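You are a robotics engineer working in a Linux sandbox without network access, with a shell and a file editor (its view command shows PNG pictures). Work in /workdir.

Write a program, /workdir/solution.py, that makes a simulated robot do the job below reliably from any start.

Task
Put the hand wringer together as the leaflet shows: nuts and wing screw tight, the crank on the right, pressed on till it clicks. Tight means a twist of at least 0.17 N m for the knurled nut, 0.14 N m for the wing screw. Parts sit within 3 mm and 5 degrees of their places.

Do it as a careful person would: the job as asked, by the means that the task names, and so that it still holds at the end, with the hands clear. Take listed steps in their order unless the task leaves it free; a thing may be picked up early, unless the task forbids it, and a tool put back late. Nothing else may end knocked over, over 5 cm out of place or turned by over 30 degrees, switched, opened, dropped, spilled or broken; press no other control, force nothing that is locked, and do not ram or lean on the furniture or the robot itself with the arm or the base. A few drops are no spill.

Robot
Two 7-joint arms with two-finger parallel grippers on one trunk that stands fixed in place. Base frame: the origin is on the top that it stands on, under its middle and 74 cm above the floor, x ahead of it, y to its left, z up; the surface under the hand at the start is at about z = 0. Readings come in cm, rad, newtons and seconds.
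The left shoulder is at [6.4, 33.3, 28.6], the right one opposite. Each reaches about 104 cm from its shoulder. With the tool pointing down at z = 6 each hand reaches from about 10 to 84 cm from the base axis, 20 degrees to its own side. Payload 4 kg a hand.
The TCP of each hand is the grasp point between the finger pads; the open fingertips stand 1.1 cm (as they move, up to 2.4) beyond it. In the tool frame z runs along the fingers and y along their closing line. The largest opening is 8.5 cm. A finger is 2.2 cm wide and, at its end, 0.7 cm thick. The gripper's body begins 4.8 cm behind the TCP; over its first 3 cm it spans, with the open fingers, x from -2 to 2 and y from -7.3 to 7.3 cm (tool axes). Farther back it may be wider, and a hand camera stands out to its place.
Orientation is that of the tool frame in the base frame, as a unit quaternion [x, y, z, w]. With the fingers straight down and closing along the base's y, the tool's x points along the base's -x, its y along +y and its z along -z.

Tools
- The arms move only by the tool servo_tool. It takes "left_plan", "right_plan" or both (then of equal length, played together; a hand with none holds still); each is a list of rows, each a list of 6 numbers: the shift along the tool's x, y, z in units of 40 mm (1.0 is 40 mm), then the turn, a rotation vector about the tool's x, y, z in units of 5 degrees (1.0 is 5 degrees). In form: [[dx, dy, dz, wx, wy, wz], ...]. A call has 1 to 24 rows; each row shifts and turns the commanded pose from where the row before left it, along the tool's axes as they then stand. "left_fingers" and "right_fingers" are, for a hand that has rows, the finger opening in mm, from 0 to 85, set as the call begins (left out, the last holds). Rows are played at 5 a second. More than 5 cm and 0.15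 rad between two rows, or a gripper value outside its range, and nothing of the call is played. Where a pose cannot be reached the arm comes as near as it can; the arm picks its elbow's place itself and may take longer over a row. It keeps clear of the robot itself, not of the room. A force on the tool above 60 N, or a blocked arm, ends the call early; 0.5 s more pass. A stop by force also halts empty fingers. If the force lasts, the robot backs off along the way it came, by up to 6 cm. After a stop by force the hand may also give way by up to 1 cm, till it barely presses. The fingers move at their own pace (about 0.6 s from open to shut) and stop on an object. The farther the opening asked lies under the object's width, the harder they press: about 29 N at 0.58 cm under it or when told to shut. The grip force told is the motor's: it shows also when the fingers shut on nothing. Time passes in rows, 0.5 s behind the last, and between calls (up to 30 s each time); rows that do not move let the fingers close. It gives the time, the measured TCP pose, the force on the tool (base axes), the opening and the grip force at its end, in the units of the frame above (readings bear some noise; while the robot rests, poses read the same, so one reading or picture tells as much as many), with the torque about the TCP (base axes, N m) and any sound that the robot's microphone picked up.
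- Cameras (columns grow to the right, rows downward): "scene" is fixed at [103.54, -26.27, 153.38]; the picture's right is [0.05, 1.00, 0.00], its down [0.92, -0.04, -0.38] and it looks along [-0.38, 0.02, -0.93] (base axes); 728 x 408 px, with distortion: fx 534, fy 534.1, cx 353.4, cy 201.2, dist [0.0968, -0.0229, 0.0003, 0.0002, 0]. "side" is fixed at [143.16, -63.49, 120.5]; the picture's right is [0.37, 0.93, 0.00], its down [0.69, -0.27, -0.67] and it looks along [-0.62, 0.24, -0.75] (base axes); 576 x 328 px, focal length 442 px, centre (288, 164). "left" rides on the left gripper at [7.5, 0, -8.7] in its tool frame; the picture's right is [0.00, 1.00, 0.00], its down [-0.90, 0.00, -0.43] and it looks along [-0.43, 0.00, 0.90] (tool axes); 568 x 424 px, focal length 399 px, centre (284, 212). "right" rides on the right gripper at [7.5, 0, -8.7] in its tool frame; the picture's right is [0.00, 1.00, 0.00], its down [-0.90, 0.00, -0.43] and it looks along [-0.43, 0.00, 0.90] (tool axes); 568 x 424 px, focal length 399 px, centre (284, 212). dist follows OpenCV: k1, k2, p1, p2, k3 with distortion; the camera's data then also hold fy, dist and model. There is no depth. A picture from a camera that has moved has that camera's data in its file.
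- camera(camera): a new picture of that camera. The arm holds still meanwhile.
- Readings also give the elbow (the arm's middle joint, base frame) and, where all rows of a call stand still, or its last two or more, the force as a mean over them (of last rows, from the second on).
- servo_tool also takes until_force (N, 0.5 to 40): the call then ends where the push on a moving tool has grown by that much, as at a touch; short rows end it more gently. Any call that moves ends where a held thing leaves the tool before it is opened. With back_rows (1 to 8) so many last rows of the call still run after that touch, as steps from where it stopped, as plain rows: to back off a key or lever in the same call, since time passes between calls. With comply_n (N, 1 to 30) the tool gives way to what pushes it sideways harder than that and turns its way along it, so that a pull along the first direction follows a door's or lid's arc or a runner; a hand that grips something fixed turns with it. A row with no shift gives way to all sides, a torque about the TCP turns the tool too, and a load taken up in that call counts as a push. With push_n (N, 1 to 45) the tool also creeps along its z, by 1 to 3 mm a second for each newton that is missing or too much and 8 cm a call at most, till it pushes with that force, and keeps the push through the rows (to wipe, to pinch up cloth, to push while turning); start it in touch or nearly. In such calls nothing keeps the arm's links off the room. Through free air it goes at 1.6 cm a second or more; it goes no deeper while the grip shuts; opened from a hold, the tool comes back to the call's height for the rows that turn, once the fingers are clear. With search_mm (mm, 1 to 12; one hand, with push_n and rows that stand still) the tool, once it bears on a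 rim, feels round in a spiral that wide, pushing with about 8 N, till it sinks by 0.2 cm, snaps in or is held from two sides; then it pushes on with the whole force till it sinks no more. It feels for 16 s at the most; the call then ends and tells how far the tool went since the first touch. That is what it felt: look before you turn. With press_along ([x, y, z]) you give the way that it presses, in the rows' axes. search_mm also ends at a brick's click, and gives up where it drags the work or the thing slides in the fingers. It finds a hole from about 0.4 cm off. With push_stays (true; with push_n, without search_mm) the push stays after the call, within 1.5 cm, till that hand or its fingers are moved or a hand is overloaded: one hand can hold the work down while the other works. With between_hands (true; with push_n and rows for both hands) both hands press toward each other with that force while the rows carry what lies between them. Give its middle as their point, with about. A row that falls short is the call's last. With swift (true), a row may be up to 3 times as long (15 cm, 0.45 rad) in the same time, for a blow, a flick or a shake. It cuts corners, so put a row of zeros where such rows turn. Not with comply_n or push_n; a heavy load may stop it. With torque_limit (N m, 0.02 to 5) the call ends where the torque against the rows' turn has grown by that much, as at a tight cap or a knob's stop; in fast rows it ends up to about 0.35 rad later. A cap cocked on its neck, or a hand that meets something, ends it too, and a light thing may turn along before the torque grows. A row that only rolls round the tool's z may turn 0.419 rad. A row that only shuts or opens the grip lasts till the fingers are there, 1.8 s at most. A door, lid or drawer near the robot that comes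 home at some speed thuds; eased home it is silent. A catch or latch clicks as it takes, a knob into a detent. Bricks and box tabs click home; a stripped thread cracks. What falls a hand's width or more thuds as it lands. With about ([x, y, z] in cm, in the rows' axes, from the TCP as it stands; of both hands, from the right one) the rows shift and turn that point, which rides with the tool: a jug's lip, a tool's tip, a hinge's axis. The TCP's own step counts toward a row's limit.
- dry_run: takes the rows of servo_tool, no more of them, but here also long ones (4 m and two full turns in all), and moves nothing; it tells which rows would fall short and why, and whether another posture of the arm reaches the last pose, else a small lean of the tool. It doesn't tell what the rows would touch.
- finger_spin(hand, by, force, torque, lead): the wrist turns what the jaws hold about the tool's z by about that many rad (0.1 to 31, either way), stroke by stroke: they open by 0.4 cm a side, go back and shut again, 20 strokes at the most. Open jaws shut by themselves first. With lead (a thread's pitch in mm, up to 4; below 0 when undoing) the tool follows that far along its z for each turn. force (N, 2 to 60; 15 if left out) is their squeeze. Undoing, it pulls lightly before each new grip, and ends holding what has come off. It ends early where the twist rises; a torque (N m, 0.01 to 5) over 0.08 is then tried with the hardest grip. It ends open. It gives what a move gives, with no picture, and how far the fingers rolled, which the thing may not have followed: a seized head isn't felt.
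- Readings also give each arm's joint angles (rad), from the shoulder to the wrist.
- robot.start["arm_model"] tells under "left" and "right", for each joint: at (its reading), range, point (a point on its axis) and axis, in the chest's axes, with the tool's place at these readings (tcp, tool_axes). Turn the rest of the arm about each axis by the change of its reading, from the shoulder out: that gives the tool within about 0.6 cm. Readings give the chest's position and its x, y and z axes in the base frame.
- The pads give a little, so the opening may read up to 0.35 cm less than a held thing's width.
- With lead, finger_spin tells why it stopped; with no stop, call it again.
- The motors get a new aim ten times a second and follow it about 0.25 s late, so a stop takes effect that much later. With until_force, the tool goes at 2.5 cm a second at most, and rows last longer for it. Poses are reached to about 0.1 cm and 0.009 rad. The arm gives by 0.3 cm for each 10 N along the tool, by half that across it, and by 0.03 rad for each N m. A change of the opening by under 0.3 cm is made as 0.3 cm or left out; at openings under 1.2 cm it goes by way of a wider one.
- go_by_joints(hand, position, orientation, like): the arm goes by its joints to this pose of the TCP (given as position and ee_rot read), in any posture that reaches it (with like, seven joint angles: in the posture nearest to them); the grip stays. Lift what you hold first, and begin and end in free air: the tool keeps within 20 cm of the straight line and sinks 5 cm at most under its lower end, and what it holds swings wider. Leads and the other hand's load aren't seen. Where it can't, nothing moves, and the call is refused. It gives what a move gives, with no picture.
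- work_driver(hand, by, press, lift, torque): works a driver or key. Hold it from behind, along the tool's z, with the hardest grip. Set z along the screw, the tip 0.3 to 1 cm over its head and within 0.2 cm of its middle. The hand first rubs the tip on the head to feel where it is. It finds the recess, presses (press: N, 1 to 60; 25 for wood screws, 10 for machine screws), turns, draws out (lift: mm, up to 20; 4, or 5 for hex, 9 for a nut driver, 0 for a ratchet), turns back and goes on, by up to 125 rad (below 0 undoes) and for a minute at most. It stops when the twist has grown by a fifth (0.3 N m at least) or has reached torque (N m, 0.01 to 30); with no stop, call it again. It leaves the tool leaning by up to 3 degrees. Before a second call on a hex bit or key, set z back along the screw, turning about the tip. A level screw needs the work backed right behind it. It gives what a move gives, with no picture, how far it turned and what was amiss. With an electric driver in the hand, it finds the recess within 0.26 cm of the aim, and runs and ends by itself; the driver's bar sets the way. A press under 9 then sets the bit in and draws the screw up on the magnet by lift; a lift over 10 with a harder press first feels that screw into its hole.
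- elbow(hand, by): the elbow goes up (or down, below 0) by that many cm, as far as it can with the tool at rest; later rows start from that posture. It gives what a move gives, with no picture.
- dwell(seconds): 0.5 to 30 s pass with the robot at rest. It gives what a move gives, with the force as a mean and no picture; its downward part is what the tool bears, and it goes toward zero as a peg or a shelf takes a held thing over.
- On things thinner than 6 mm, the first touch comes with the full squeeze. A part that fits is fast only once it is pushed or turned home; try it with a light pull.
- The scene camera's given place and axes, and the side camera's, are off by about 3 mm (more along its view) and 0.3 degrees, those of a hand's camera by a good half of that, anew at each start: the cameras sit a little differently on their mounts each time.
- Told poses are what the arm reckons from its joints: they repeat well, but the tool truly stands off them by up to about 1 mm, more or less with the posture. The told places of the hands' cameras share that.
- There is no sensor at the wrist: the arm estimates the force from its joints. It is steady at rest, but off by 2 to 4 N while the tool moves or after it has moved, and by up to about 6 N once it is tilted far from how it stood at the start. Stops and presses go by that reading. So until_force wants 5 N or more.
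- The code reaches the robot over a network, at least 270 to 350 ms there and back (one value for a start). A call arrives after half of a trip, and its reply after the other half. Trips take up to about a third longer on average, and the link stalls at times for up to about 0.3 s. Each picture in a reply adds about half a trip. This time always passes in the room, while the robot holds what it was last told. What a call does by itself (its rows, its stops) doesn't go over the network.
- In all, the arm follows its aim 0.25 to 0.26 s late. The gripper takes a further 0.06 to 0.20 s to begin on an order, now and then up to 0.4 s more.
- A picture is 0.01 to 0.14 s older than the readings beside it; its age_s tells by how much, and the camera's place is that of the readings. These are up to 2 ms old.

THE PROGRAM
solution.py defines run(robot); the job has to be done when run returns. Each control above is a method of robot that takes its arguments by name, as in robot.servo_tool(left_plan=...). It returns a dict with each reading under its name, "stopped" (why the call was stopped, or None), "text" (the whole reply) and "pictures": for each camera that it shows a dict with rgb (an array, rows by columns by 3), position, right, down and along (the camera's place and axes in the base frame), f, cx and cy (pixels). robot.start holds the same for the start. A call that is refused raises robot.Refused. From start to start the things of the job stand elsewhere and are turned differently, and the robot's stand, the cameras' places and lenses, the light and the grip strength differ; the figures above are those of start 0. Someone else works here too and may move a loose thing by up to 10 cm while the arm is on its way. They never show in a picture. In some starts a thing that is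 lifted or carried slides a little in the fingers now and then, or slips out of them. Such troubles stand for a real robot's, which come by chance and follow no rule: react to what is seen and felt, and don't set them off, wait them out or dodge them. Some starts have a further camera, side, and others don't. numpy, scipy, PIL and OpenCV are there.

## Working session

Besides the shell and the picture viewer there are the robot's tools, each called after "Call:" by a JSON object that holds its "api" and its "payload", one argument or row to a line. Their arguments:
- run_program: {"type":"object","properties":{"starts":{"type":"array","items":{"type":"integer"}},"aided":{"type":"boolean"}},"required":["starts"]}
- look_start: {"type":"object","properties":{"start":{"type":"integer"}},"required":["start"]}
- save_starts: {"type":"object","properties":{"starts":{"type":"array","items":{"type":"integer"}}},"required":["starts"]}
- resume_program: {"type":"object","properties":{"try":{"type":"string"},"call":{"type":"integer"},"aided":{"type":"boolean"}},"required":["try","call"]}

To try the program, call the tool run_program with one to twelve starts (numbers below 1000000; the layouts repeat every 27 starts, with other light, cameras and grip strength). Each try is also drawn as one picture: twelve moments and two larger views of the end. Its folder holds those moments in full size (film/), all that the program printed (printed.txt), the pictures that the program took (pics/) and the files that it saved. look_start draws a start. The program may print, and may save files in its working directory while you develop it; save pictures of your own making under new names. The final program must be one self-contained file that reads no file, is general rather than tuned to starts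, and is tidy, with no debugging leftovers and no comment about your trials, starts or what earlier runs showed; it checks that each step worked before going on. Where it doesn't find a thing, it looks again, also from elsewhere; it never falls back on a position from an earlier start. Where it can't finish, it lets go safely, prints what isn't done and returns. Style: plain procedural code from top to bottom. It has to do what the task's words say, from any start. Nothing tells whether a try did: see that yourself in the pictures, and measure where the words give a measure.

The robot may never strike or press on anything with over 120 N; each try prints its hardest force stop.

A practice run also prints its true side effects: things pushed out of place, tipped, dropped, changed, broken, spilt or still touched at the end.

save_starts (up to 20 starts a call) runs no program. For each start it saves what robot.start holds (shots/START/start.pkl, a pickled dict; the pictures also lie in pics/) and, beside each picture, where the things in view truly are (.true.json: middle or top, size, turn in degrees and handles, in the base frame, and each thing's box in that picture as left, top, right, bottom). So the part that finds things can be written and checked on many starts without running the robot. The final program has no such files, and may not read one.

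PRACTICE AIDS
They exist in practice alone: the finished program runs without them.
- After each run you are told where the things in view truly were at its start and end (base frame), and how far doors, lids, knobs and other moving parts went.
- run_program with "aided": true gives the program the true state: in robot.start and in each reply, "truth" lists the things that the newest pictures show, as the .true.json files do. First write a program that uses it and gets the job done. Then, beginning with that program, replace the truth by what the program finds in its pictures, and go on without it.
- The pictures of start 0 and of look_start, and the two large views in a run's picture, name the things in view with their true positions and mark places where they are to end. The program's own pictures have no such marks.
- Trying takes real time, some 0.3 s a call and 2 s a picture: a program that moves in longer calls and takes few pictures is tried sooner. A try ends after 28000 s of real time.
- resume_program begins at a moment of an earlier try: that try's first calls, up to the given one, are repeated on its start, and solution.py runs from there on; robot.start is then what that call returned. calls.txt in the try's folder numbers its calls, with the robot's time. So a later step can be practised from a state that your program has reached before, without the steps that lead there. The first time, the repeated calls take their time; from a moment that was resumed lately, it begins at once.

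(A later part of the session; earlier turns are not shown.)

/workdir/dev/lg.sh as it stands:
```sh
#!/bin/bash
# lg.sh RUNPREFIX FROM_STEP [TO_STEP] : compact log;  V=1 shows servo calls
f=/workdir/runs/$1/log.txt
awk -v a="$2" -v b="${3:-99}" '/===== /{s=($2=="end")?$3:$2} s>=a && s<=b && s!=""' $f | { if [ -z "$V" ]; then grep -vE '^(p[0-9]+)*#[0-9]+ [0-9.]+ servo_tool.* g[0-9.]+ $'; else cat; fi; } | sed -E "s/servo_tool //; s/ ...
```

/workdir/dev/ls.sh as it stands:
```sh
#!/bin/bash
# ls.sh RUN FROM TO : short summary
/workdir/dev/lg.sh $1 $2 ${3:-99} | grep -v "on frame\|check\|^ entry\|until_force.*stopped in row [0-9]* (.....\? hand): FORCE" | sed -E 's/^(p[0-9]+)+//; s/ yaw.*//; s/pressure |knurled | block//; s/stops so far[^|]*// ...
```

Call:
{"api": "run_program", "payload": {
  "starts": [35,36,37,38,39,40,41,42,43,44,45,46],
  "aided": true
}}

```text
start 35: the program ran to its end; ended at 883 s after 426 calls; force stops 0; side effects: none; picture: runs/030_start35/film.png
truly, at the start (base frame, cm): drip pan middle [31.3, 7.4, 0.8], turned 133.0 degrees; bearing block middle [14.0, -25.6, 2.8], turned 136.0 degrees; bearing block middle [13.3, -16.0, 2.8], turned 175.0 degrees; long roller middle [67.3, -40.2, 2.2], turned -135.0 degrees; short roller middle [42.6, -15.4, 2.2], turned -135.0 degrees; pressure block middle [19.7, -21.3, 1.5], turned 111.0 degrees; pressure block middle [18.1, -11.0, 1.5], turned 107.0 degrees; coil spring middle [23.3, -13.3, 1.1], turned 113.0 degrees; coil spring middle [1.1, -8.0, 1.1], turned 118.0 degrees; pressure bar middle [51.9, -11.0, 0.8], turned 141.0 degrees; thrust pad middle [25.8, -9.1, 0.5], turned 137.0 degrees; top bar middle [79.4, -40.1, 1.0], turned 127.0 degrees; feed board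 middle [61.2, -46.6, 0.6], turned 137.0 degrees; feed board middle [53.4, -62.1, 0.6], turned 125.0 degrees; knurled nut middle [9.2, -21.4, 0.8], turned 112.0 degrees; knurled nut middle [17.1, 7.7, 0.8], turned 117.0 degrees
truly, at the end (base frame, cm): drip pan middle [39.6, -31.1, 6.3], turned 135.0 degrees; bearing block middle [24.9, -51.4, 3.4], turned -47.0 degrees; bearing block middle [48.8, -40.3, 10.7], turned 135.0 degrees; long roller middle [67.3, -40.2, 2.2], turned -135.0 degrees; short roller middle [42.6, -15.4, 2.2], turned -135.0 degrees; pressure block middle [19.7, -21.3, 1.5], turned 111.0 degrees; pressure block middle [18.1, -11.0, 1.5], turned 107.0 degrees; coil spring middle [23.3, -13.3, 1.1], turned 113.0 degrees; coil spring middle [1.1, -8.0, 1.1], turned 118.0 degrees; pressure bar middle [51.9, -11.0, 0.8], turned 141.0 degrees; thrust pad middle [25.8, -9.1, 0.5], turned 137.0 degrees; top bar middle [79.4, -40.1, 1.0], turned 127.0 degrees; feed board middle [61.2, -46.6, 0.6], turned 137.0 degrees; feed board middle [53.4, -62.1, 0.6], turned 125.0 degrees; knurled nut middle [9.2, -21.4, 0.8], turned 112.0 degrees; knurled nut middle [17.1, 7.7, 0.8], turned 117.0 degrees
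2 Stuck(Mishap('the bearing block cannot be taken up'))

start 36: the program ran to its end; ended at 2535 s after 1010 calls; force stops 0; side effects: none; picture: runs/030_start36/film.png
truly, at the start (base frame, cm): drip pan middle [30.0, 8.1, 0.8], turned 129.0 degrees; bearing block middle [22.2, -31.4, 2.8], turned 132.0 degrees; bearing block middle [10.0, -21.3, 2.8], turned 142.0 degrees; long roller middle [67.3, -40.2, 2.2], turned -135.0 degrees; short roller middle [42.6, -15.4, 2.2], turned -135.0 degrees; pressure block middle [17.8, -19.1, 1.5], turned 134.0 degrees; pressure block middle [18.5, -10.8, 1.5], turned 130.0 degrees; coil spring middle [12.8, -14.0, 1.1], turned 141.0 degrees; coil spring middle [10.0, -4.6, 1.1], turned 109.0 degrees; pressure bar middle [52.8, -11.0, 0.8], turned 142.0 degrees; thrust pad middle [25.7, -12.5, 0.5], turned 140.0 degrees; top bar middle [75.5, -34.0, 1.0], turned 133.0 degrees; feed board middle [67.8, -53.5, 0.6], turned 140.0 degrees; feed board middle [56.4, -56.7, 0.6], turned 136.0 degrees; knurled nut middle [4.7, -24.9, 0.8], turned 113.0 degrees; knurled nut middle [18.8, 6.5, 0.8], turned 160.0 degrees
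truly, at the end (base frame, cm): drip pan middle [39.6, -31.1, 6.3], turned 136.0 degrees; bearing block middle [30.4, -21.9, 10.7], turned 135.0 degrees; bearing block middle [48.7, -40.3, 10.7], turned 135.0 degrees; long roller middle [38.9, -30.5, 9.7], turned -135.0 degrees; short roller middle [39.6, -31.0, 13.3], turned -135.0 degrees; pressure block middle [48.8, -40.3, 15.2], turned 135.0 degrees; pressure block middle [30.4, -21.9, 15.2], turned 135.0 degrees; pressure bar middle [39.5, -31.1, 18.5], turned 135.0 degrees; thrust pad middle [39.5, -31.1, 19.2], turned 123.0 degrees; top bar middle [39.5, -31.2, 21.5], turned 135.0 degrees; feed board middle [35.2, -35.5, 10.8], turned 135.0 degrees; feed board middle [44.0, -26.7, 10.8], turned 135.0 degrees; knurled nut middle [50.4, -38.7, 22.5], turned -177.0 degrees; knurled nut middle [28.8, -23.5, 22.5], turned 109.0 degrees; wing screw middle [39.5, -31.2, 22.4], turned 166.0 degrees; crank handle middle [26.4, -17.9, 6.3], turned -135.0 degrees

start 37: the program ran to its end; ended at 2549 s after 1001 calls; force stops 0; side effects: none; picture: runs/030_start37/film.png
truly, at the start (base frame, cm): drip pan middle [30.8, 9.0, 0.8], turned 143.0 degrees; bearing block middle [18.2, -23.4, 2.8], turned 155.0 degrees; bearing block middle [9.1, -20.7, 2.8], turned 144.0 degrees; long roller middle [67.3, -40.2, 2.2], turned -135.0 degrees; short roller middle [42.6, -15.4, 2.2], turned -135.0 degrees; pressure block middle [25.3, -31.4, 1.5], turned 121.0 degrees; pressure block middle [22.7, -15.1, 1.5], turned 121.0 degrees; coil spring middle [18.8, -12.0, 1.1], turned 124.0 degrees; coil spring middle [12.6, 2.8, 1.1], turned 102.0 degrees; pressure bar middle [52.8, -13.5, 0.8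], turned 127.0 degrees; thrust pad middle [26.8, -17.9, 0.5], turned 137.0 degrees; top bar middle [76.7, -34.2, 1.0], turned 136.0 degrees; feed board middle [62.4, -49.0, 0.6], turned 139.0 degrees; feed board middle [57.2, -56.2, 0.6], turned 132.0 degrees; knurled nut middle [7.8, -14.1, 0.8], turned 122.0 degrees; knurled nut middle [18.3, 8.7, 0.8], turned 116.0 degrees
truly, at the end (base frame, cm): drip pan middle [39.7, -31.1, 6.3], turned 135.0 degrees; bearing block middle [30.4, -21.9, 10.7], turned -45.0 degrees; bearing block middle [48.8, -40.3, 10.7], turned 135.0 degrees; long roller middle [39.0, -30.4, 9.7], turned -135.0 degrees; short roller middle [39.6, -31.0, 13.3], turned -135.0 degrees; pressure block middle [48.8, -40.3, 15.3], turned 135.0 degrees; pressure block middle [30.3, -21.9, 15.2], turned -45.0 degrees; coil spring middle [30.2, -21.9, 16.6], turned 64.0 degrees; coil spring middle [48.6, -40.3, 16.6], turned 76.0 degrees; pressure bar middle [39.6, -31.1, 18.5], turned 135.0 degrees; thrust pad middle [39.6, -31.1, 19.2], turned 36.0 degrees; top bar middle [39.7, -31.1, 21.5], turned 135.0 degrees; feed board middle [43.9, -26.7, 10.8], turned 135.0 degrees; feed board middle [35.2, -35.5, 10.8], turned 135.0 degrees; knurled nut middle [28.8, -23.5, 22.5], turned 127.0 degrees; knurled nut middle [50.4, -38.7, 22.5], turned 48.0 degrees
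solution.py:1531: UserWarning: Gimbal lock detected. Setting third angle to zero since it is not possible to uniquely determine all angles.
  log('  put down', _loc(target), short)

start 38: the program ran to its end; ended at 439 s after 177 calls; force stops 0; side effects: none; picture: runs/030_start38/film.png
truly, at the start (base frame, cm): drip pan middle [30.7, 10.2, 0.8], turned 135.0 degrees; bearing block middle [12.3, -27.3, 2.8], turned 137.0 degrees; bearing block middle [17.8, -28.9, 2.8], turned 120.0 degrees; long roller middle [67.3, -40.2, 2.2], turned -135.0 degrees; short roller middle [42.6, -15.4, 2.2], turned -135.0 degrees; pressure block middle [22.0, -17.5, 1.5], turned 152.0 degrees; pressure block middle [14.7, -20.9, 1.5], turned 154.0 degrees; coil spring middle [13.2, -9.0, 1.1], turned 109.0 degrees; coil spring middle [9.3, -13.4, 1.1], turned 98.0 degrees; pressure bar middle [54.2, -11.7, 0.8], turned 141.0 degrees; thrust pad middle [29.9, -10.7, 0.5], turned 120.0 degrees; top bar middle [78.2, -37.2, 1.0], turned 131.0 degrees; feed board middle [66.9, -50.6, 0.6], turned 131.0 degrees; feed board middle [54.3, -54.8, 0.6], turned 156.0 degrees; knurled nut middle [5.6, -20.7, 0.8], turned 106.0 degrees; knurled nut middle [18.5, 3.8, 0.8], turned 110.0 degrees
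truly, at the end (base frame, cm): drip pan middle [30.7, 10.2, 0.8], turned 135.0 degrees; bearing block middle [12.3, -27.3, 2.8], turned 137.0 degrees; bearing block middle [17.8, -28.9, 2.8], turned 120.0 degrees; long roller middle [67.3, -40.2, 2.2], turned -135.0 degrees; short roller middle [42.6, -15.4, 2.2], turned -135.0 degrees; pressure block middle [22.0, -17.5, 1.5], turned 152.0 degrees; pressure block middle [14.7, -20.9, 1.5], turned 154.0 degrees; coil spring middle [13.2, -9.0, 1.1], turned 109.0 degrees; coil spring middle [9.3, -13.4, 1.1], turned 98.0 degrees; pressure bar middle [54.2, -11.7, 0.8], turned 141.0 degrees; thrust pad middle [29.9, -10.7, 0.5], turned 120.0 degrees; top bar middle [78.2, -37.2, 1.0], turned 131.0 degrees; feed board middle [66.9, -50.6, 0.6], turned 131.0 degrees; feed board middle [54.3, -54.8, 0.6], turned 156.0 degrees; knurled nut middle [5.6, -20.7, 0.8], turned 106.0 degrees; knurled nut middle [18.5, 3.8, 0.8], turned 110.0 degrees
None Stuck('not found: feed board, feed board, pressure bar')

start 39: the program ran to its end; ended at 7030 s after 3470 calls; force stops 0; side effects: none; picture: runs/030_start39/film.png
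truly, at the start (base frame, cm): drip pan middle [34.8, 4.7, 0.8], turned 144.0 degrees; bearing block middle [20.3, -35.6, 2.8], turned 126.0 degrees; bearing block middle [12.1, -25.8, 2.8], turned 149.0 degrees; long roller middle [67.3, -40.2, 2.2], turned -135.0 degrees; short roller middle [42.6, -15.4, 2.2], turned -135.0 degrees; pressure block middle [20.1, -18.4, 1.5], turned 148.0 degrees; pressure block middle [19.3, -25.3, 1.5], turned 135.0 degrees; coil spring middle [12.7, -18.1, 1.1], turned 107.0 degrees; coil spring middle [15.0, -7.7, 1.1], turned 120.0 degrees; pressure bar middle [54.1, -15.9, 0.8], turned 127.0 degrees; thrust pad middle [29.3, -10.7, 0.5], turned 126.0 degrees; top bar middle [77.6, -39.6, 1.0], turned 137.0 degrees; feed board middle [65.2, -49.7, 0.6], turned 127.0 degrees; feed board middle [59.6, -57.4, 0.6], turned 131.0 degrees; knurled nut middle [9.7, -13.2, 0.8], turned 102.0 degrees; knurled nut middle [19.5, 10.2, 0.8], turned 164.0 degrees
truly, at the end (base frame, cm): drip pan middle [39.7, -31.2, 6.3], turned 136.0 degrees; bearing block middle [48.8, -40.3, 10.7], turned 135.0 degrees; bearing block middle [30.4, -21.9, 10.7], turned 135.0 degrees; long roller middle [38.9, -30.4, 9.7], turned -135.0 degrees; short roller middle [39.6, -31.1, 13.3], turned -135.0 degrees; pressure block middle [48.8, -40.3, 15.2], turned 135.0 degrees; pressure block middle [30.4, -21.9, 15.2], turned -45.0 degrees; coil spring middle [49.0, -40.2, 16.6], turned 81.0 degrees; coil spring middle [30.3, -22.0, 16.6], turned -60.0 degrees; pressure bar middle [39.7, -31.1, 18.5], turned 135.0 degrees; thrust pad middle [39.7, -31.1, 19.2], turned 113.0 degrees; top bar middle [39.6, -31.1, 21.5], turned 135.0 degrees; feed board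 middle [65.2, -49.7, 0.6], turned 127.0 degrees; feed board middle [59.6, -57.4, 0.6], turned 131.0 degrees; knurled nut middle [50.4, -38.7, 22.5], turned 19.0 degrees; knurled nut middle [28.8, -23.5, 22.5], turned -107.0 degrees
solution.py:1531: UserWarning: Gimbal lock detected. Setting third angle to zero since it is not possible to uniquely determine all angles.
  log('  put down', _loc(target), short)
14 Stuck(Mishap('the wing screw cannot be taken up'))

start 40: the program ran to its end; ended at 1552 s after 736 calls; force stops 0; side effects: wr nut0 on the floor; picture: runs/030_start40/film.png
truly, at the start (base frame, cm): drip pan middle [30.0, 10.5, 0.8], turned 141.0 degrees; bearing block middle [21.6, -29.7, 2.8], turned 137.0 degrees; bearing block middle [12.6, -21.7, 2.8], turned 120.0 degrees; long roller middle [67.3, -40.2, 2.2], turned -135.0 degrees; short roller middle [42.6, -15.4, 2.2], turned -135.0 degrees; pressure block middle [21.8, -20.3, 1.5], turned 114.0 degrees; pressure block middle [12.9, -13.5, 1.5], turned 114.0 degrees; coil spring middle [7.1, -16.7, 1.1], turned 108.0 degrees; coil spring middle [16.1, 3.2, 1.1], turned 119.0 degrees; pressure bar middle [53.2, -9.9, 0.8], turned 132.0 degrees; thrust pad middle [30.8, -14.7, 0.5], turned 142.0 degrees; top bar middle [79.4, -40.6, 1.0], turned 134.0 degrees; feed board middle [63.2, -46.8, 0.6], turned 140.0 degrees; feed board middle [58.3, -55.6, 0.6], turned 132.0 degrees; knurled nut middle [8.3, -25.1, 0.8], turned 166.0 degrees; knurled nut middle [18.5, 9.1, 0.8], turned 170.0 degrees
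truly, at the end (base frame, cm): drip pan middle [39.6, -31.2, 6.3], turned 134.0 degrees; bearing block middle [30.4, -21.9, 10.7], turned 135.0 degrees; bearing block middle [48.8, -40.3, 10.7], turned 135.0 degrees; long roller middle [39.0, -30.4, 9.7], turned -135.0 degrees; short roller middle [39.6, -31.1, 13.3], turned -135.0 degrees; pressure block middle [30.4, -21.9, 15.2], turned -45.0 degrees; pressure block middle [48.8, -40.3, 15.2], turned 135.0 degrees; coil spring middle [30.6, -21.9, 16.6], turned 62.0 degrees; coil spring middle [48.9, -40.3, 16.6], turned 43.0 degrees; pressure bar middle [39.7, -31.2, 18.5], turned 135.0 degrees; thrust pad middle [39.7, -31.2, 19.2], turned -87.0 degrees; top bar middle [39.7, -31.1, 21.5], turned 135.0 degrees; feed board middle [63.2, -46.8, 0.6], turned 140.0 degrees; feed board middle [58.3, -55.6, 0.6], turned 132.0 degrees; knurled nut middle [62.5, -19.0, -72.7], turned -77.0 degrees; knurled nut middle [18.5, 9.1, 0.8], turned 170.0 degrees
12 Stuck('the knurled nut is nowhere to be seen')

start 41: the program ran to its end; ended at 2243 s after 860 calls; force stops 0; side effects: none; picture: runs/030_start41/film.png
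truly, at the start (base frame, cm): drip pan middle [32.8, 9.4, 0.8], turned 135.0 degrees; bearing block middle [20.7, -36.8, 2.8], turned 157.0 degrees; bearing block middle [17.5, -24.3, 2.8], turned 101.0 degrees; long roller middle [67.3, -40.2, 2.2], turned -135.0 degrees; short roller middle [42.6, -15.4, 2.2], turned -135.0 degrees; pressure block middle [24.7, -20.4, 1.5], turned 110.0 degrees; pressure block middle [19.1, -14.8, 1.5], turned 160.0 degrees; coil spring middle [16.6, -9.4, 1.1], turned 109.0 degrees; coil spring middle [11.9, -5.3, 1.1], turned 126.0 degrees; pressure bar middle [52.1, -11.2, 0.8], turned 136.0 degrees; thrust pad middle [23.0, -11.6, 0.5], turned 135.0 degrees; top bar middle [78.6, -40.1, 1.0], turned 135.0 degrees; feed board middle [68.1, -53.9, 0.6], turned 135.0 degrees; feed board middle [60.8, -56.9, 0.6], turned 135.0 degrees; knurled nut middle [3.2, -23.5, 0.8], turned 175.0 degrees; knurled nut middle [15.5, 4.6, 0.8], turned 169.0 degrees
truly, at the end (base frame, cm): drip pan middle [39.5, -31.1, 6.3], turned 136.0 degrees; bearing block middle [48.8, -40.3, 10.7], turned 135.0 degrees; bearing block middle [30.4, -21.9, 10.7], turned 135.0 degrees; long roller middle [38.9, -30.4, 9.7], turned -135.0 degrees; short roller middle [39.6, -31.2, 13.3], turned -135.0 degrees; pressure block middle [30.4, -21.9, 15.2], turned 135.0 degrees; pressure block middle [48.8, -40.3, 15.2], turned 135.0 degrees; coil spring middle [48.9, -40.2, 16.6], turned 98.0 degrees; coil spring middle [30.4, -21.9, 16.6], turned 78.0 degrees; pressure bar middle [39.6, -31.0, 18.5], turned 135.0 degrees; thrust pad middle [39.6, -31.0, 19.2], turned 107.0 degrees; top bar middle [39.7, -31.1, 21.5], turned 135.0 degrees; feed board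 middle [35.3, -35.5, 10.8], turned 135.0 degrees; feed board middle [43.9, -26.7, 10.8], turned 135.0 degrees; knurled nut middle [50.4, -38.7, 22.5], turned -113.0 degrees; knurled nut middle [28.8, -23.5, 22.5], turned 115.0 degrees

start 42: the program ran to its end; ended at 3340 s after 1328 calls; force stops 0; side effects: none; picture: runs/030_start42/film.png
truly, at the start (base frame, cm): drip pan middle [27.2, 11.3, 0.8], turned 133.0 degrees; bearing block middle [20.9, -32.2, 2.8], turned 102.0 degrees; bearing block middle [13.9, -13.7, 2.8], turned 108.0 degrees; long roller middle [67.3, -40.2, 2.2], turned -135.0 degrees; short roller middle [42.6, -15.4, 2.2], turned -135.0 degrees; pressure block middle [26.3, -17.3, 1.5], turned 166.0 degrees; pressure block middle [17.9, -9.5, 1.5], turned 134.0 degrees; coil spring middle [15.6, -20.4, 1.1], turned 115.0 degrees; coil spring middle [0.9, -12.0, 1.1], turned 98.0 degrees; pressure bar middle [54.9, -12.2, 0.8], turned 130.0 degrees; thrust pad middle [28.1, -11.3, 0.5], turned 111.0 degrees; top bar middle [79.3, -36.7, 1.0], turned 136.0 degrees; feed board middle [66.8, -50.4, 0.6], turned 143.0 degrees; feed board middle [60.9, -56.7, 0.6], turned 132.0 degrees; knurled nut middle [7.8, -22.1, 0.8], turned 151.0 degrees; knurled nut middle [17.2, 7.2, 0.8], turned 161.0 degrees
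truly, at the end (base frame, cm): drip pan middle [39.7, -31.0, 6.3], turned 135.0 degrees; bearing block middle [48.9, -40.3, 10.7], turned 135.0 degrees; bearing block middle [30.5, -21.9, 10.7], turned 135.0 degrees; long roller middle [38.9, -30.4, 9.7], turned -135.0 degrees; short roller middle [39.7, -31.1, 13.3], turned -135.0 degrees; pressure block middle [30.4, -21.9, 15.3], turned -45.0 degrees; pressure block middle [48.8, -40.3, 15.2], turned 135.0 degrees; pressure bar middle [39.5, -31.1, 18.5], turned 135.0 degrees; thrust pad middle [39.5, -31.1, 19.2], turned 95.0 degrees; top bar middle [39.6, -31.1, 21.5], turned 135.0 degrees; feed board middle [38.1, -33.2, 9.8], turned 135.0 degrees; feed board middle [44.0, -26.7, 10.8], turned 135.0 degrees; knurled nut middle [50.4, -38.7, 22.5], turned 116.0 degrees; knurled nut middle [28.8, -23.5, 22.5], turned -150.0 degrees; wing screw middle [39.6, -31.1, 22.4], turned -103.0 degrees; crank handle middle [26.8, -1.6, 1.0], turned -157.0 degrees
16 Stuck(Mishap('the feed board cannot be taken up'))

start 43: the program ran to its end; ended at 6485 s after 3209 calls; force stops 0; side effects: none; picture: runs/030_start43/film.png
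truly, at the start (base frame, cm): drip pan middle [29.3, 12.0, 0.8], turned 138.0 degrees; bearing block middle [19.1, -23.0, 2.8], turned 128.0 degrees; bearing block middle [13.2, -26.2, 2.8], turned 111.0 degrees; long roller middle [67.3, -40.2, 2.2], turned -135.0 degrees; short roller middle [42.6, -15.4, 2.2], turned -135.0 degrees; pressure block middle [24.8, -16.6, 1.5], turned 137.0 degrees; pressure block middle [15.5, -18.6, 1.5], turned 131.0 degrees; coil spring middle [10.2, -17.2, 1.1], turned 145.0 degrees; coil spring middle [12.9, -10.3, 1.1], turned 138.0 degrees; pressure bar middle [52.1, -10.4, 0.8], turned 138.0 degrees; thrust pad middle [30.3, -12.2, 0.5], turned 140.0 degrees; top bar middle [75.6, -37.0, 1.0], turned 138.0 degrees; feed board middle [60.9, -46.8, 0.6], turned 140.0 degrees; feed board middle [55.7, -63.5, 0.6], turned 135.0 degrees; knurled nut middle [7.6, -22.0, 0.8], turned 102.0 degrees; wing screw middle [5.7, -7.1, 2.9], turned 135.0 degrees
truly, at the end (base frame, cm): drip pan middle [39.6, -31.1, 6.3], turned 135.0 degrees; bearing block middle [48.8, -40.3, 10.7], turned 135.0 degrees; bearing block middle [30.4, -21.9, 10.7], turned 135.0 degrees; long roller middle [38.8, -30.3, 9.7], turned -135.0 degrees; short roller middle [39.6, -31.2, 13.3], turned -135.0 degrees; pressure block middle [48.8, -40.3, 15.2], turned -45.0 degrees; pressure block middle [30.5, -21.9, 15.2], turned -45.0 degrees; pressure bar middle [39.6, -31.1, 18.5], turned -45.0 degrees; thrust pad middle [39.7, -31.0, 19.2], turned 173.0 degrees; top bar middle [39.6, -31.1, 21.5], turned 135.0 degrees; feed board middle [60.9, -46.8, 0.6], turned 140.0 degrees; feed board middle [55.7, -63.5, 0.6], turned 135.0 degrees; knurled nut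 middle [50.4, -38.7, 22.5], turned 49.0 degrees; knurled nut middle [28.8, -23.5, 22.5], turned 105.0 degrees; wing screw middle [14.9, -2.0, 0.9], turned -45.0 degrees; crank handle middle [24.8, -1.0, 1.0], turned -123.0 degrees
solution.py:1531: UserWarning: Gimbal lock detected. Setting third angle to zero since it is not possible to uniquely determine all angles.
  log('  put down', _loc(target), short)
14 Stuck(Mishap('the wing screw cannot be taken up'))

start 44: the program ran to its end; ended at 1089 s after 477 calls; force stops 0; side effects: none; picture: runs/030_start44/film.png
truly, at the start (base frame, cm): drip pan middle [26.2, 11.2, 0.8], turned 137.0 degrees; bearing block middle [18.4, -25.8, 2.8], turned 138.0 degrees; bearing block middle [12.3, -23.7, 2.8], turned 135.0 degrees; long roller middle [67.3, -40.2, 2.2], turned -135.0 degrees; short roller middle [42.6, -15.4, 2.2], turned -135.0 degrees; pressure block middle [16.8, -17.7, 1.5], turned 121.0 degrees; pressure block middle [25.6, -19.7, 1.5], turned 121.0 degrees; coil spring middle [18.6, -8.3, 1.1], turned 143.0 degrees; coil spring middle [21.4, 3.9, 1.1], turned 133.0 degrees; pressure bar middle [52.9, -9.6, 0.8], turned 139.0 degrees; thrust pad middle [28.6, -12.5, 0.5], turned 143.0 degrees; top bar middle [77.4, -38.2, 1.0], turned 132.0 degrees; feed board middle [65.9, -49.6, 0.6], turned 143.0 degrees; feed board middle [61.8, -57.2, 0.6], turned 134.0 degrees; knurled nut middle [5.3, -18.9, 0.8], turned 111.0 degrees; knurled nut middle [9.5, 3.4, 0.8], turned 150.0 degrees
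truly, at the end (base frame, cm): drip pan middle [39.7, -31.1, 6.3], turned 135.0 degrees; bearing block middle [48.8, -40.4, 10.7], turned 135.0 degrees; bearing block middle [30.4, -21.9, 10.7], turned 135.0 degrees; long roller middle [38.8, -30.4, 9.7], turned -135.0 degrees; short roller middle [39.7, -30.8, 13.6], turned -136.0 degrees; pressure block middle [48.8, -40.3, 15.2], turned 135.0 degrees; pressure block middle [30.4, -21.9, 16.0], turned -45.0 degrees; coil spring middle [18.6, -8.3, 1.1], turned 143.0 degrees; coil spring middle [21.4, 3.9, 1.1], turned 133.0 degrees; pressure bar middle [52.9, -9.6, 0.8], turned 139.0 degrees; thrust pad middle [28.6, -12.1, 0.5], turned 148.0 degrees; top bar middle [77.4, -38.2, 1.0], turned 132.0 degrees; feed board middle [65.9, -49.6, 0.6], turned 143.0 degrees; feed board middle [61.8, -57.2, 0.6], turned 134.0 degrees; knurled nut middle [5.3, -18.9, 0.8], turned 111.0 degrees; knurled nut middle [9.5, 3.4, 0.8], turned 150.0 degrees
6 Stuck(Mishap('the pressure block cannot be taken up'))

start 45: the program ran to its end; ended at 2205 s after 854 calls; force stops 0; side effects: none; picture: runs/030_start45/film.png
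truly, at the start (base frame, cm): drip pan middle [32.5, 7.1, 0.8], turned 127.0 degrees; bearing block middle [20.1, -23.7, 2.8], turned 108.0 degrees; bearing block middle [12.5, -14.0, 2.8], turned 133.0 degrees; long roller middle [67.3, -40.2, 2.2], turned -135.0 degrees; short roller middle [42.6, -15.4, 2.2], turned -135.0 degrees; pressure block middle [23.6, -17.2, 1.5], turned 122.0 degrees; pressure block middle [15.1, -18.8, 1.5], turned 125.0 degrees; coil spring middle [14.5, -5.2, 1.1], turned 116.0 degrees; coil spring middle [11.8, -8.8, 1.1], turned 126.0 degrees; pressure bar middle [52.6, -12.4, 0.8], turned 139.0 degrees; thrust pad middle [29.7, -14.1, 0.5], turned 166.0 degrees; top bar middle [74.5, -36.1, 1.0], turned 137.0 degrees; feed board middle [65.8, -51.0, 0.6], turned 133.0 degrees; feed board middle [46.0, -57.0, 0.6], turned 143.0 degrees; knurled nut middle [11.9, -26.0, 0.8], turned 133.0 degrees; knurled nut middle [8.7, 3.1, 0.8], turned 159.0 degrees
truly, at the end (base frame, cm): drip pan middle [39.7, -31.1, 6.3], turned 135.0 degrees; bearing block middle [30.4, -21.9, 10.7], turned 135.0 degrees; bearing block middle [48.8, -40.3, 10.7], turned 135.0 degrees; long roller middle [38.9, -30.3, 9.7], turned -135.0 degrees; short roller middle [39.6, -31.0, 13.3], turned -135.0 degrees; pressure block middle [30.4, -21.9, 15.2], turned 135.0 degrees; pressure block middle [48.8, -40.3, 15.2], turned 135.0 degrees; pressure bar middle [39.6, -31.1, 18.5], turned 135.0 degrees; top bar middle [39.6, -31.0, 21.5], turned 135.0 degrees; feed board middle [35.2, -35.5, 10.8], turned 135.0 degrees; feed board middle [43.9, -26.7, 10.8], turned 135.0 degrees; knurled nut middle [50.4, -38.7, 22.5], turned -168.0 degrees; knurled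 nut middle [28.8, -23.5, 22.5], turned 88.0 degrees; wing screw middle [39.6, -31.0, 22.4], turned 168.0 degrees; crank handle middle [26.3, -17.8, 6.1], turned -135.0 degrees
17 Stuck('the crank cannot be reached for pressing')

start 46: the program ran to its end; ended at 2812 s after 1182 calls; force stops 0; side effects: none; picture: runs/030_start46/film.png
truly, at the start (base frame, cm): drip pan middle [31.0, 6.9, 0.8], turned 129.0 degrees; bearing block middle [16.0, -25.3, 2.8], turned 108.0 degrees; bearing block middle [13.3, -18.9, 2.8], turned 142.0 degrees; long roller middle [67.3, -40.2, 2.2], turned -135.0 degrees; short roller middle [42.6, -15.4, 2.2], turned -135.0 degrees; pressure block middle [21.6, -19.9, 1.5], turned 119.0 degrees; pressure block middle [24.6, -14.6, 1.5], turned 122.0 degrees; coil spring middle [5.1, -14.3, 1.1], turned 129.0 degrees; coil spring middle [17.2, -8.6, 1.1], turned 161.0 degrees; pressure bar middle [54.1, -12.4, 0.8], turned 140.0 degrees; thrust pad middle [29.8, -11.0, 0.5], turned 121.0 degrees; top bar middle [76.5, -35.5, 1.0], turned 140.0 degrees; feed board middle [62.5, -46.0, 0.6], turned 131.0 degrees; feed board middle [55.9, -61.2, 0.6], turned 136.0 degrees; knurled nut middle [8.5, -23.9, 0.8], turned 129.0 degrees; knurled nut middle [14.2, 7.4, 0.8], turned 150.0 degrees
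truly, at the end (base frame, cm): drip pan middle [39.6, -31.1, 6.3], turned 135.0 degrees; bearing block middle [48.8, -40.3, 10.7], turned -45.0 degrees; bearing block middle [30.4, -21.9, 10.7], turned 135.0 degrees; long roller middle [39.0, -30.4, 9.7], turned -135.0 degrees; short roller middle [39.6, -31.1, 13.3], turned -135.0 degrees; pressure block middle [48.8, -40.3, 15.2], turned 135.0 degrees; pressure block middle [30.4, -21.9, 15.2], turned -45.0 degrees; coil spring middle [30.5, -21.7, 16.6], turned 35.0 degrees; coil spring middle [48.9, -40.2, 16.6], turned 150.0 degrees; pressure bar middle [39.6, -31.1, 18.5], turned 135.0 degrees; thrust pad middle [39.6, -31.0, 19.2], turned 94.0 degrees; top bar middle [39.6, -31.1, 21.5], turned 135.0 degrees; feed board middle [35.2, -35.4, 10.8], turned 135.0 degrees; feed board middle [44.0, -26.7, 10.8], turned 135.0 degrees; knurled nut middle [50.4, -38.7, 22.5], turned -167.0 degrees; knurled nut middle [28.8, -23.5, 22.5], turned -22.0 degrees
solution.py:1531: UserWarning: Gimbal lock detected. Setting third angle to zero since it is not possible to uniquely determine all angles.
  log('  put down', _loc(target), short)
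```

```bash
cd /workdir; grep -v "elbow\|servo_tool" runs/030_start38/log.txt | sed -E "s/ +/ /g" | cut -c1-170 | head -40; K=200 dev/ls.sh 030_start45 17 17 | grep -v elbow | cut -c1-260 | head -30
```

```text
#1 8.0 go_by_joints {'hand': 'left'} [41.86 29.84 38.03] [179.77 -0.01 -5.16] F[1.7, 1.6, -0.2] w8.53 g0.0 
#2 15.8 go_by_joints {'hand': 'right'} [ 28.21 -51.63 41.98] [-179.85 -0.07 -39.88] F[2.4, 0.2, 0.3] w8.53 g0.1 
p3leaflet (np.float64(0.8455743879472694), 1.0) [-36.97 18.87 0.59] [0.06 0.02 6.01]
p42frame [ 39.7 -31.04 0.01] [ -0.01 0.03 135. ]
leaflet (np.float64(0.431146904522513), 1.0) [-37.47 18.77 0.57] [0.02 0.06 7. ]
found top bar 0.53 [-31.66 -22.9 -0.03] [ 0.02 -0.04 -4.36]
found feed board 0.06 [-27.15 6.35 -0.01] [ 0.01 -0.05 21.41]
found feed board 0.06 [-27.15 6.35 -0.01] [ 0.01 -0.05 21.41]
found long roller 0.81 [-26.97 -13.18 2.18] [ 0.01 -0.02 -0.08]
found short roller 0.5 [ 8.96 -13.12 2.17] [0.01 0.03 0.07]
found drip pan 0.64 [ 35.76 -22.62 0. ] [ 0.01 -0.03 -0.16]
found pressure bar 0.36 [-22.81 7.13 -0.02] [ 0.01 -0.03 10.88]
found crank 0.82 [27.09 -5.16 0.97] [-179.98 -0.03 -5.23]
found pressure block 0.67 [24.79 10.49 0. ] [ 0. -0.04 18.9 ]
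found pressure block 0.64 [22.01 2.87 0. ] [ 0. -0.03 17.65]
found spring 0.8 [34.34 3.24 0. ] [ 0.01 0.02 -136.81]
found spring 0.73 [33.94 9.1 0. ] [ 0.01 0.03 -133.89]
found thrust pad 0.56 [21.31 -7.51 -0.01] [ 0.01 0.04 -133.53]
found knurled nut 0.78 [31.4 16.79 -0. ] [ 0.01 0.03 -139.36]
found knurled nut 0.6 [39.59 -9.63 -0. ] [ 0.01 0.03 -135.03]
found bearing block 0.53 [16.98 14.01 0.01] [ 0.03 -0.03 -14.94]
found bearing block 0.53 [16.98 14.01 0.01] [ 0.03 -0.03 -14.94]
found wing screw 0.62 [40.98 7.12 3.15] [ 0.01 -0.03 0.32]
 guesses top bar 58 [(0.53, [-31.7, -22.9, 1.0])]
p55 inspect top bar 3 askew 0.41 1.0 [-31.64 -22.95 -0.06] [ 0.38 -0.07 -4.4 ] level 0.41 [-31.64 -22.96 -0.04] [ 0.02 -0.04 -4.42]
 guesses feed board 58 [(0.06, [-27.2, 6.4, 0.5])]
 guesses feed board 58 [(0.06, [-27.2, 6.4, 0.5])]
 guesses short roller 58 [(0.5, [9.0, -13.1, 2.2])]
p64 inspect short roller 3 askew 0.55 0.97 [ 8.99 -13.19 2.12] [ 3.46 0.04 -0.05] level 0.53 [ 8.99 -13.18 2.19] [ 0.01 -0.02 -0.05]
 TRUE short roller [ 9. -13.11 2.19] off [0.01 0.07 0.01] tilt 90 yaw -135.0
 guesses pressure bar 58 [(0.36, [-22.8, 7.1, 0.7])]
p79 inspect pressure bar 3 askew 0.27 0.86 [-22.9 8.01 -0.5 ] [-4.09 2.14 15.15] level 0.24 [-25.08 8.18 -0.02] [ 0. -0.03 19.65]
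 guesses bearing block 58 [(0.53, [17.0, 14.0, 2.8]), (0.02, [14.5, 0.5, 10.4]), (0.54, [17.0, 14.0, 2.9]), (0.03, [12.2, 2.7, 20.2]), (0.58, [17.0, 14.0, 2.9]), (0.02, [
p106 inspect bearing block 3 askew 0.86 0.99 [21.93 16.79 0.03] [ -0.51 -0.02 -177.89] level 0.85 [21.93 16.76 0.01] [ 0.03 -0.03 2.03]
 TRUE bearing block [22.01 16.73 2.81] off [ 0.08 -0.03 -0.03] tilt 0 yaw 137.0
 guesses bearing block 58 [(0.53, [17.0, 14.0, 2.8]), (0.02, [14.5, 0.5, 10.4]), (0.53, [17.0, 14.0, 2.9]), (0.03, [12.2, 2.7, 20.2]), (0.59, [17.0, 14.0, 2.8]), (0.02, [
p119 inspect bearing block 3 askew 0.86 0.93 [16.95 14.06 0.03] [ -0.18 -0.14 164.61] level 0.86 [16.95 14.05 0.01] [ 0.03 -0.01 -15.37]
 TRUE bearing block [22.01 16.73 2.81] off [ 0.08 -0.03 -0.03] tilt 0 yaw 137.0
 TRUE bearing block [16.99 13.97 2.8 ] off [ 0.04 -0.07 -0.03] tilt 0 yaw 120.0
p162found top bar 0.78 [-31.68 -22.9 -0.03] [ 0.02 -0.07 -4.41]
===== 17 call 795 clock 2099.2 cpu 171 wall 2694
plan crank left 2.17 [30.48 -7.27 2.98] [179.95 -13.99 -100.66]
 stop 0.0 short -0.15 [-0.15 -0.02 -0.09] err 0.1 0.14 0.06 
CRASH ~~~~~~~^^^^^^^^^^^^^^^^
 File "solution.py", line 1925, in attempt
 return step(*arguments)
 File "solution.py", line 1893, in press_crank
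 press(crank, apply(crank.T, (2.61, 0, 0)), way, (15, 25, 35, 45))
 ~~~~~^^^^^^^^^^^^^^^^^^^^^^^^^^^^^^^^^^^^^^^^^^^^^^^^^^^^^^^^^^^^
 File "solution.py", line 1846, in press
 raise Stuck(fthe {thing.name} cannot be reached for pressing)
<run_path>.Stuck: the crank cannot be reached for pressing
```

```bash
cd /workdir; wc -l src/*.py; ls runs | tail -15
```

```text
   203 src/a_geometry.py
   188 src/b_parts.py
   307 src/c_seeing.py
   335 src/d_moving.py
   251 src/e_knowing.py
   120 src/f_planning.py
   214 src/g_handling.py
   282 src/h_fitting.py
    66 src/z_run.py
  1966 total
029_start32
029_start33
029_start34
030_start35
030_start36
030_start37
030_start38
030_start39
030_start40
030_start41
030_start42
030_start43
030_start44
030_start45
030_start46
```

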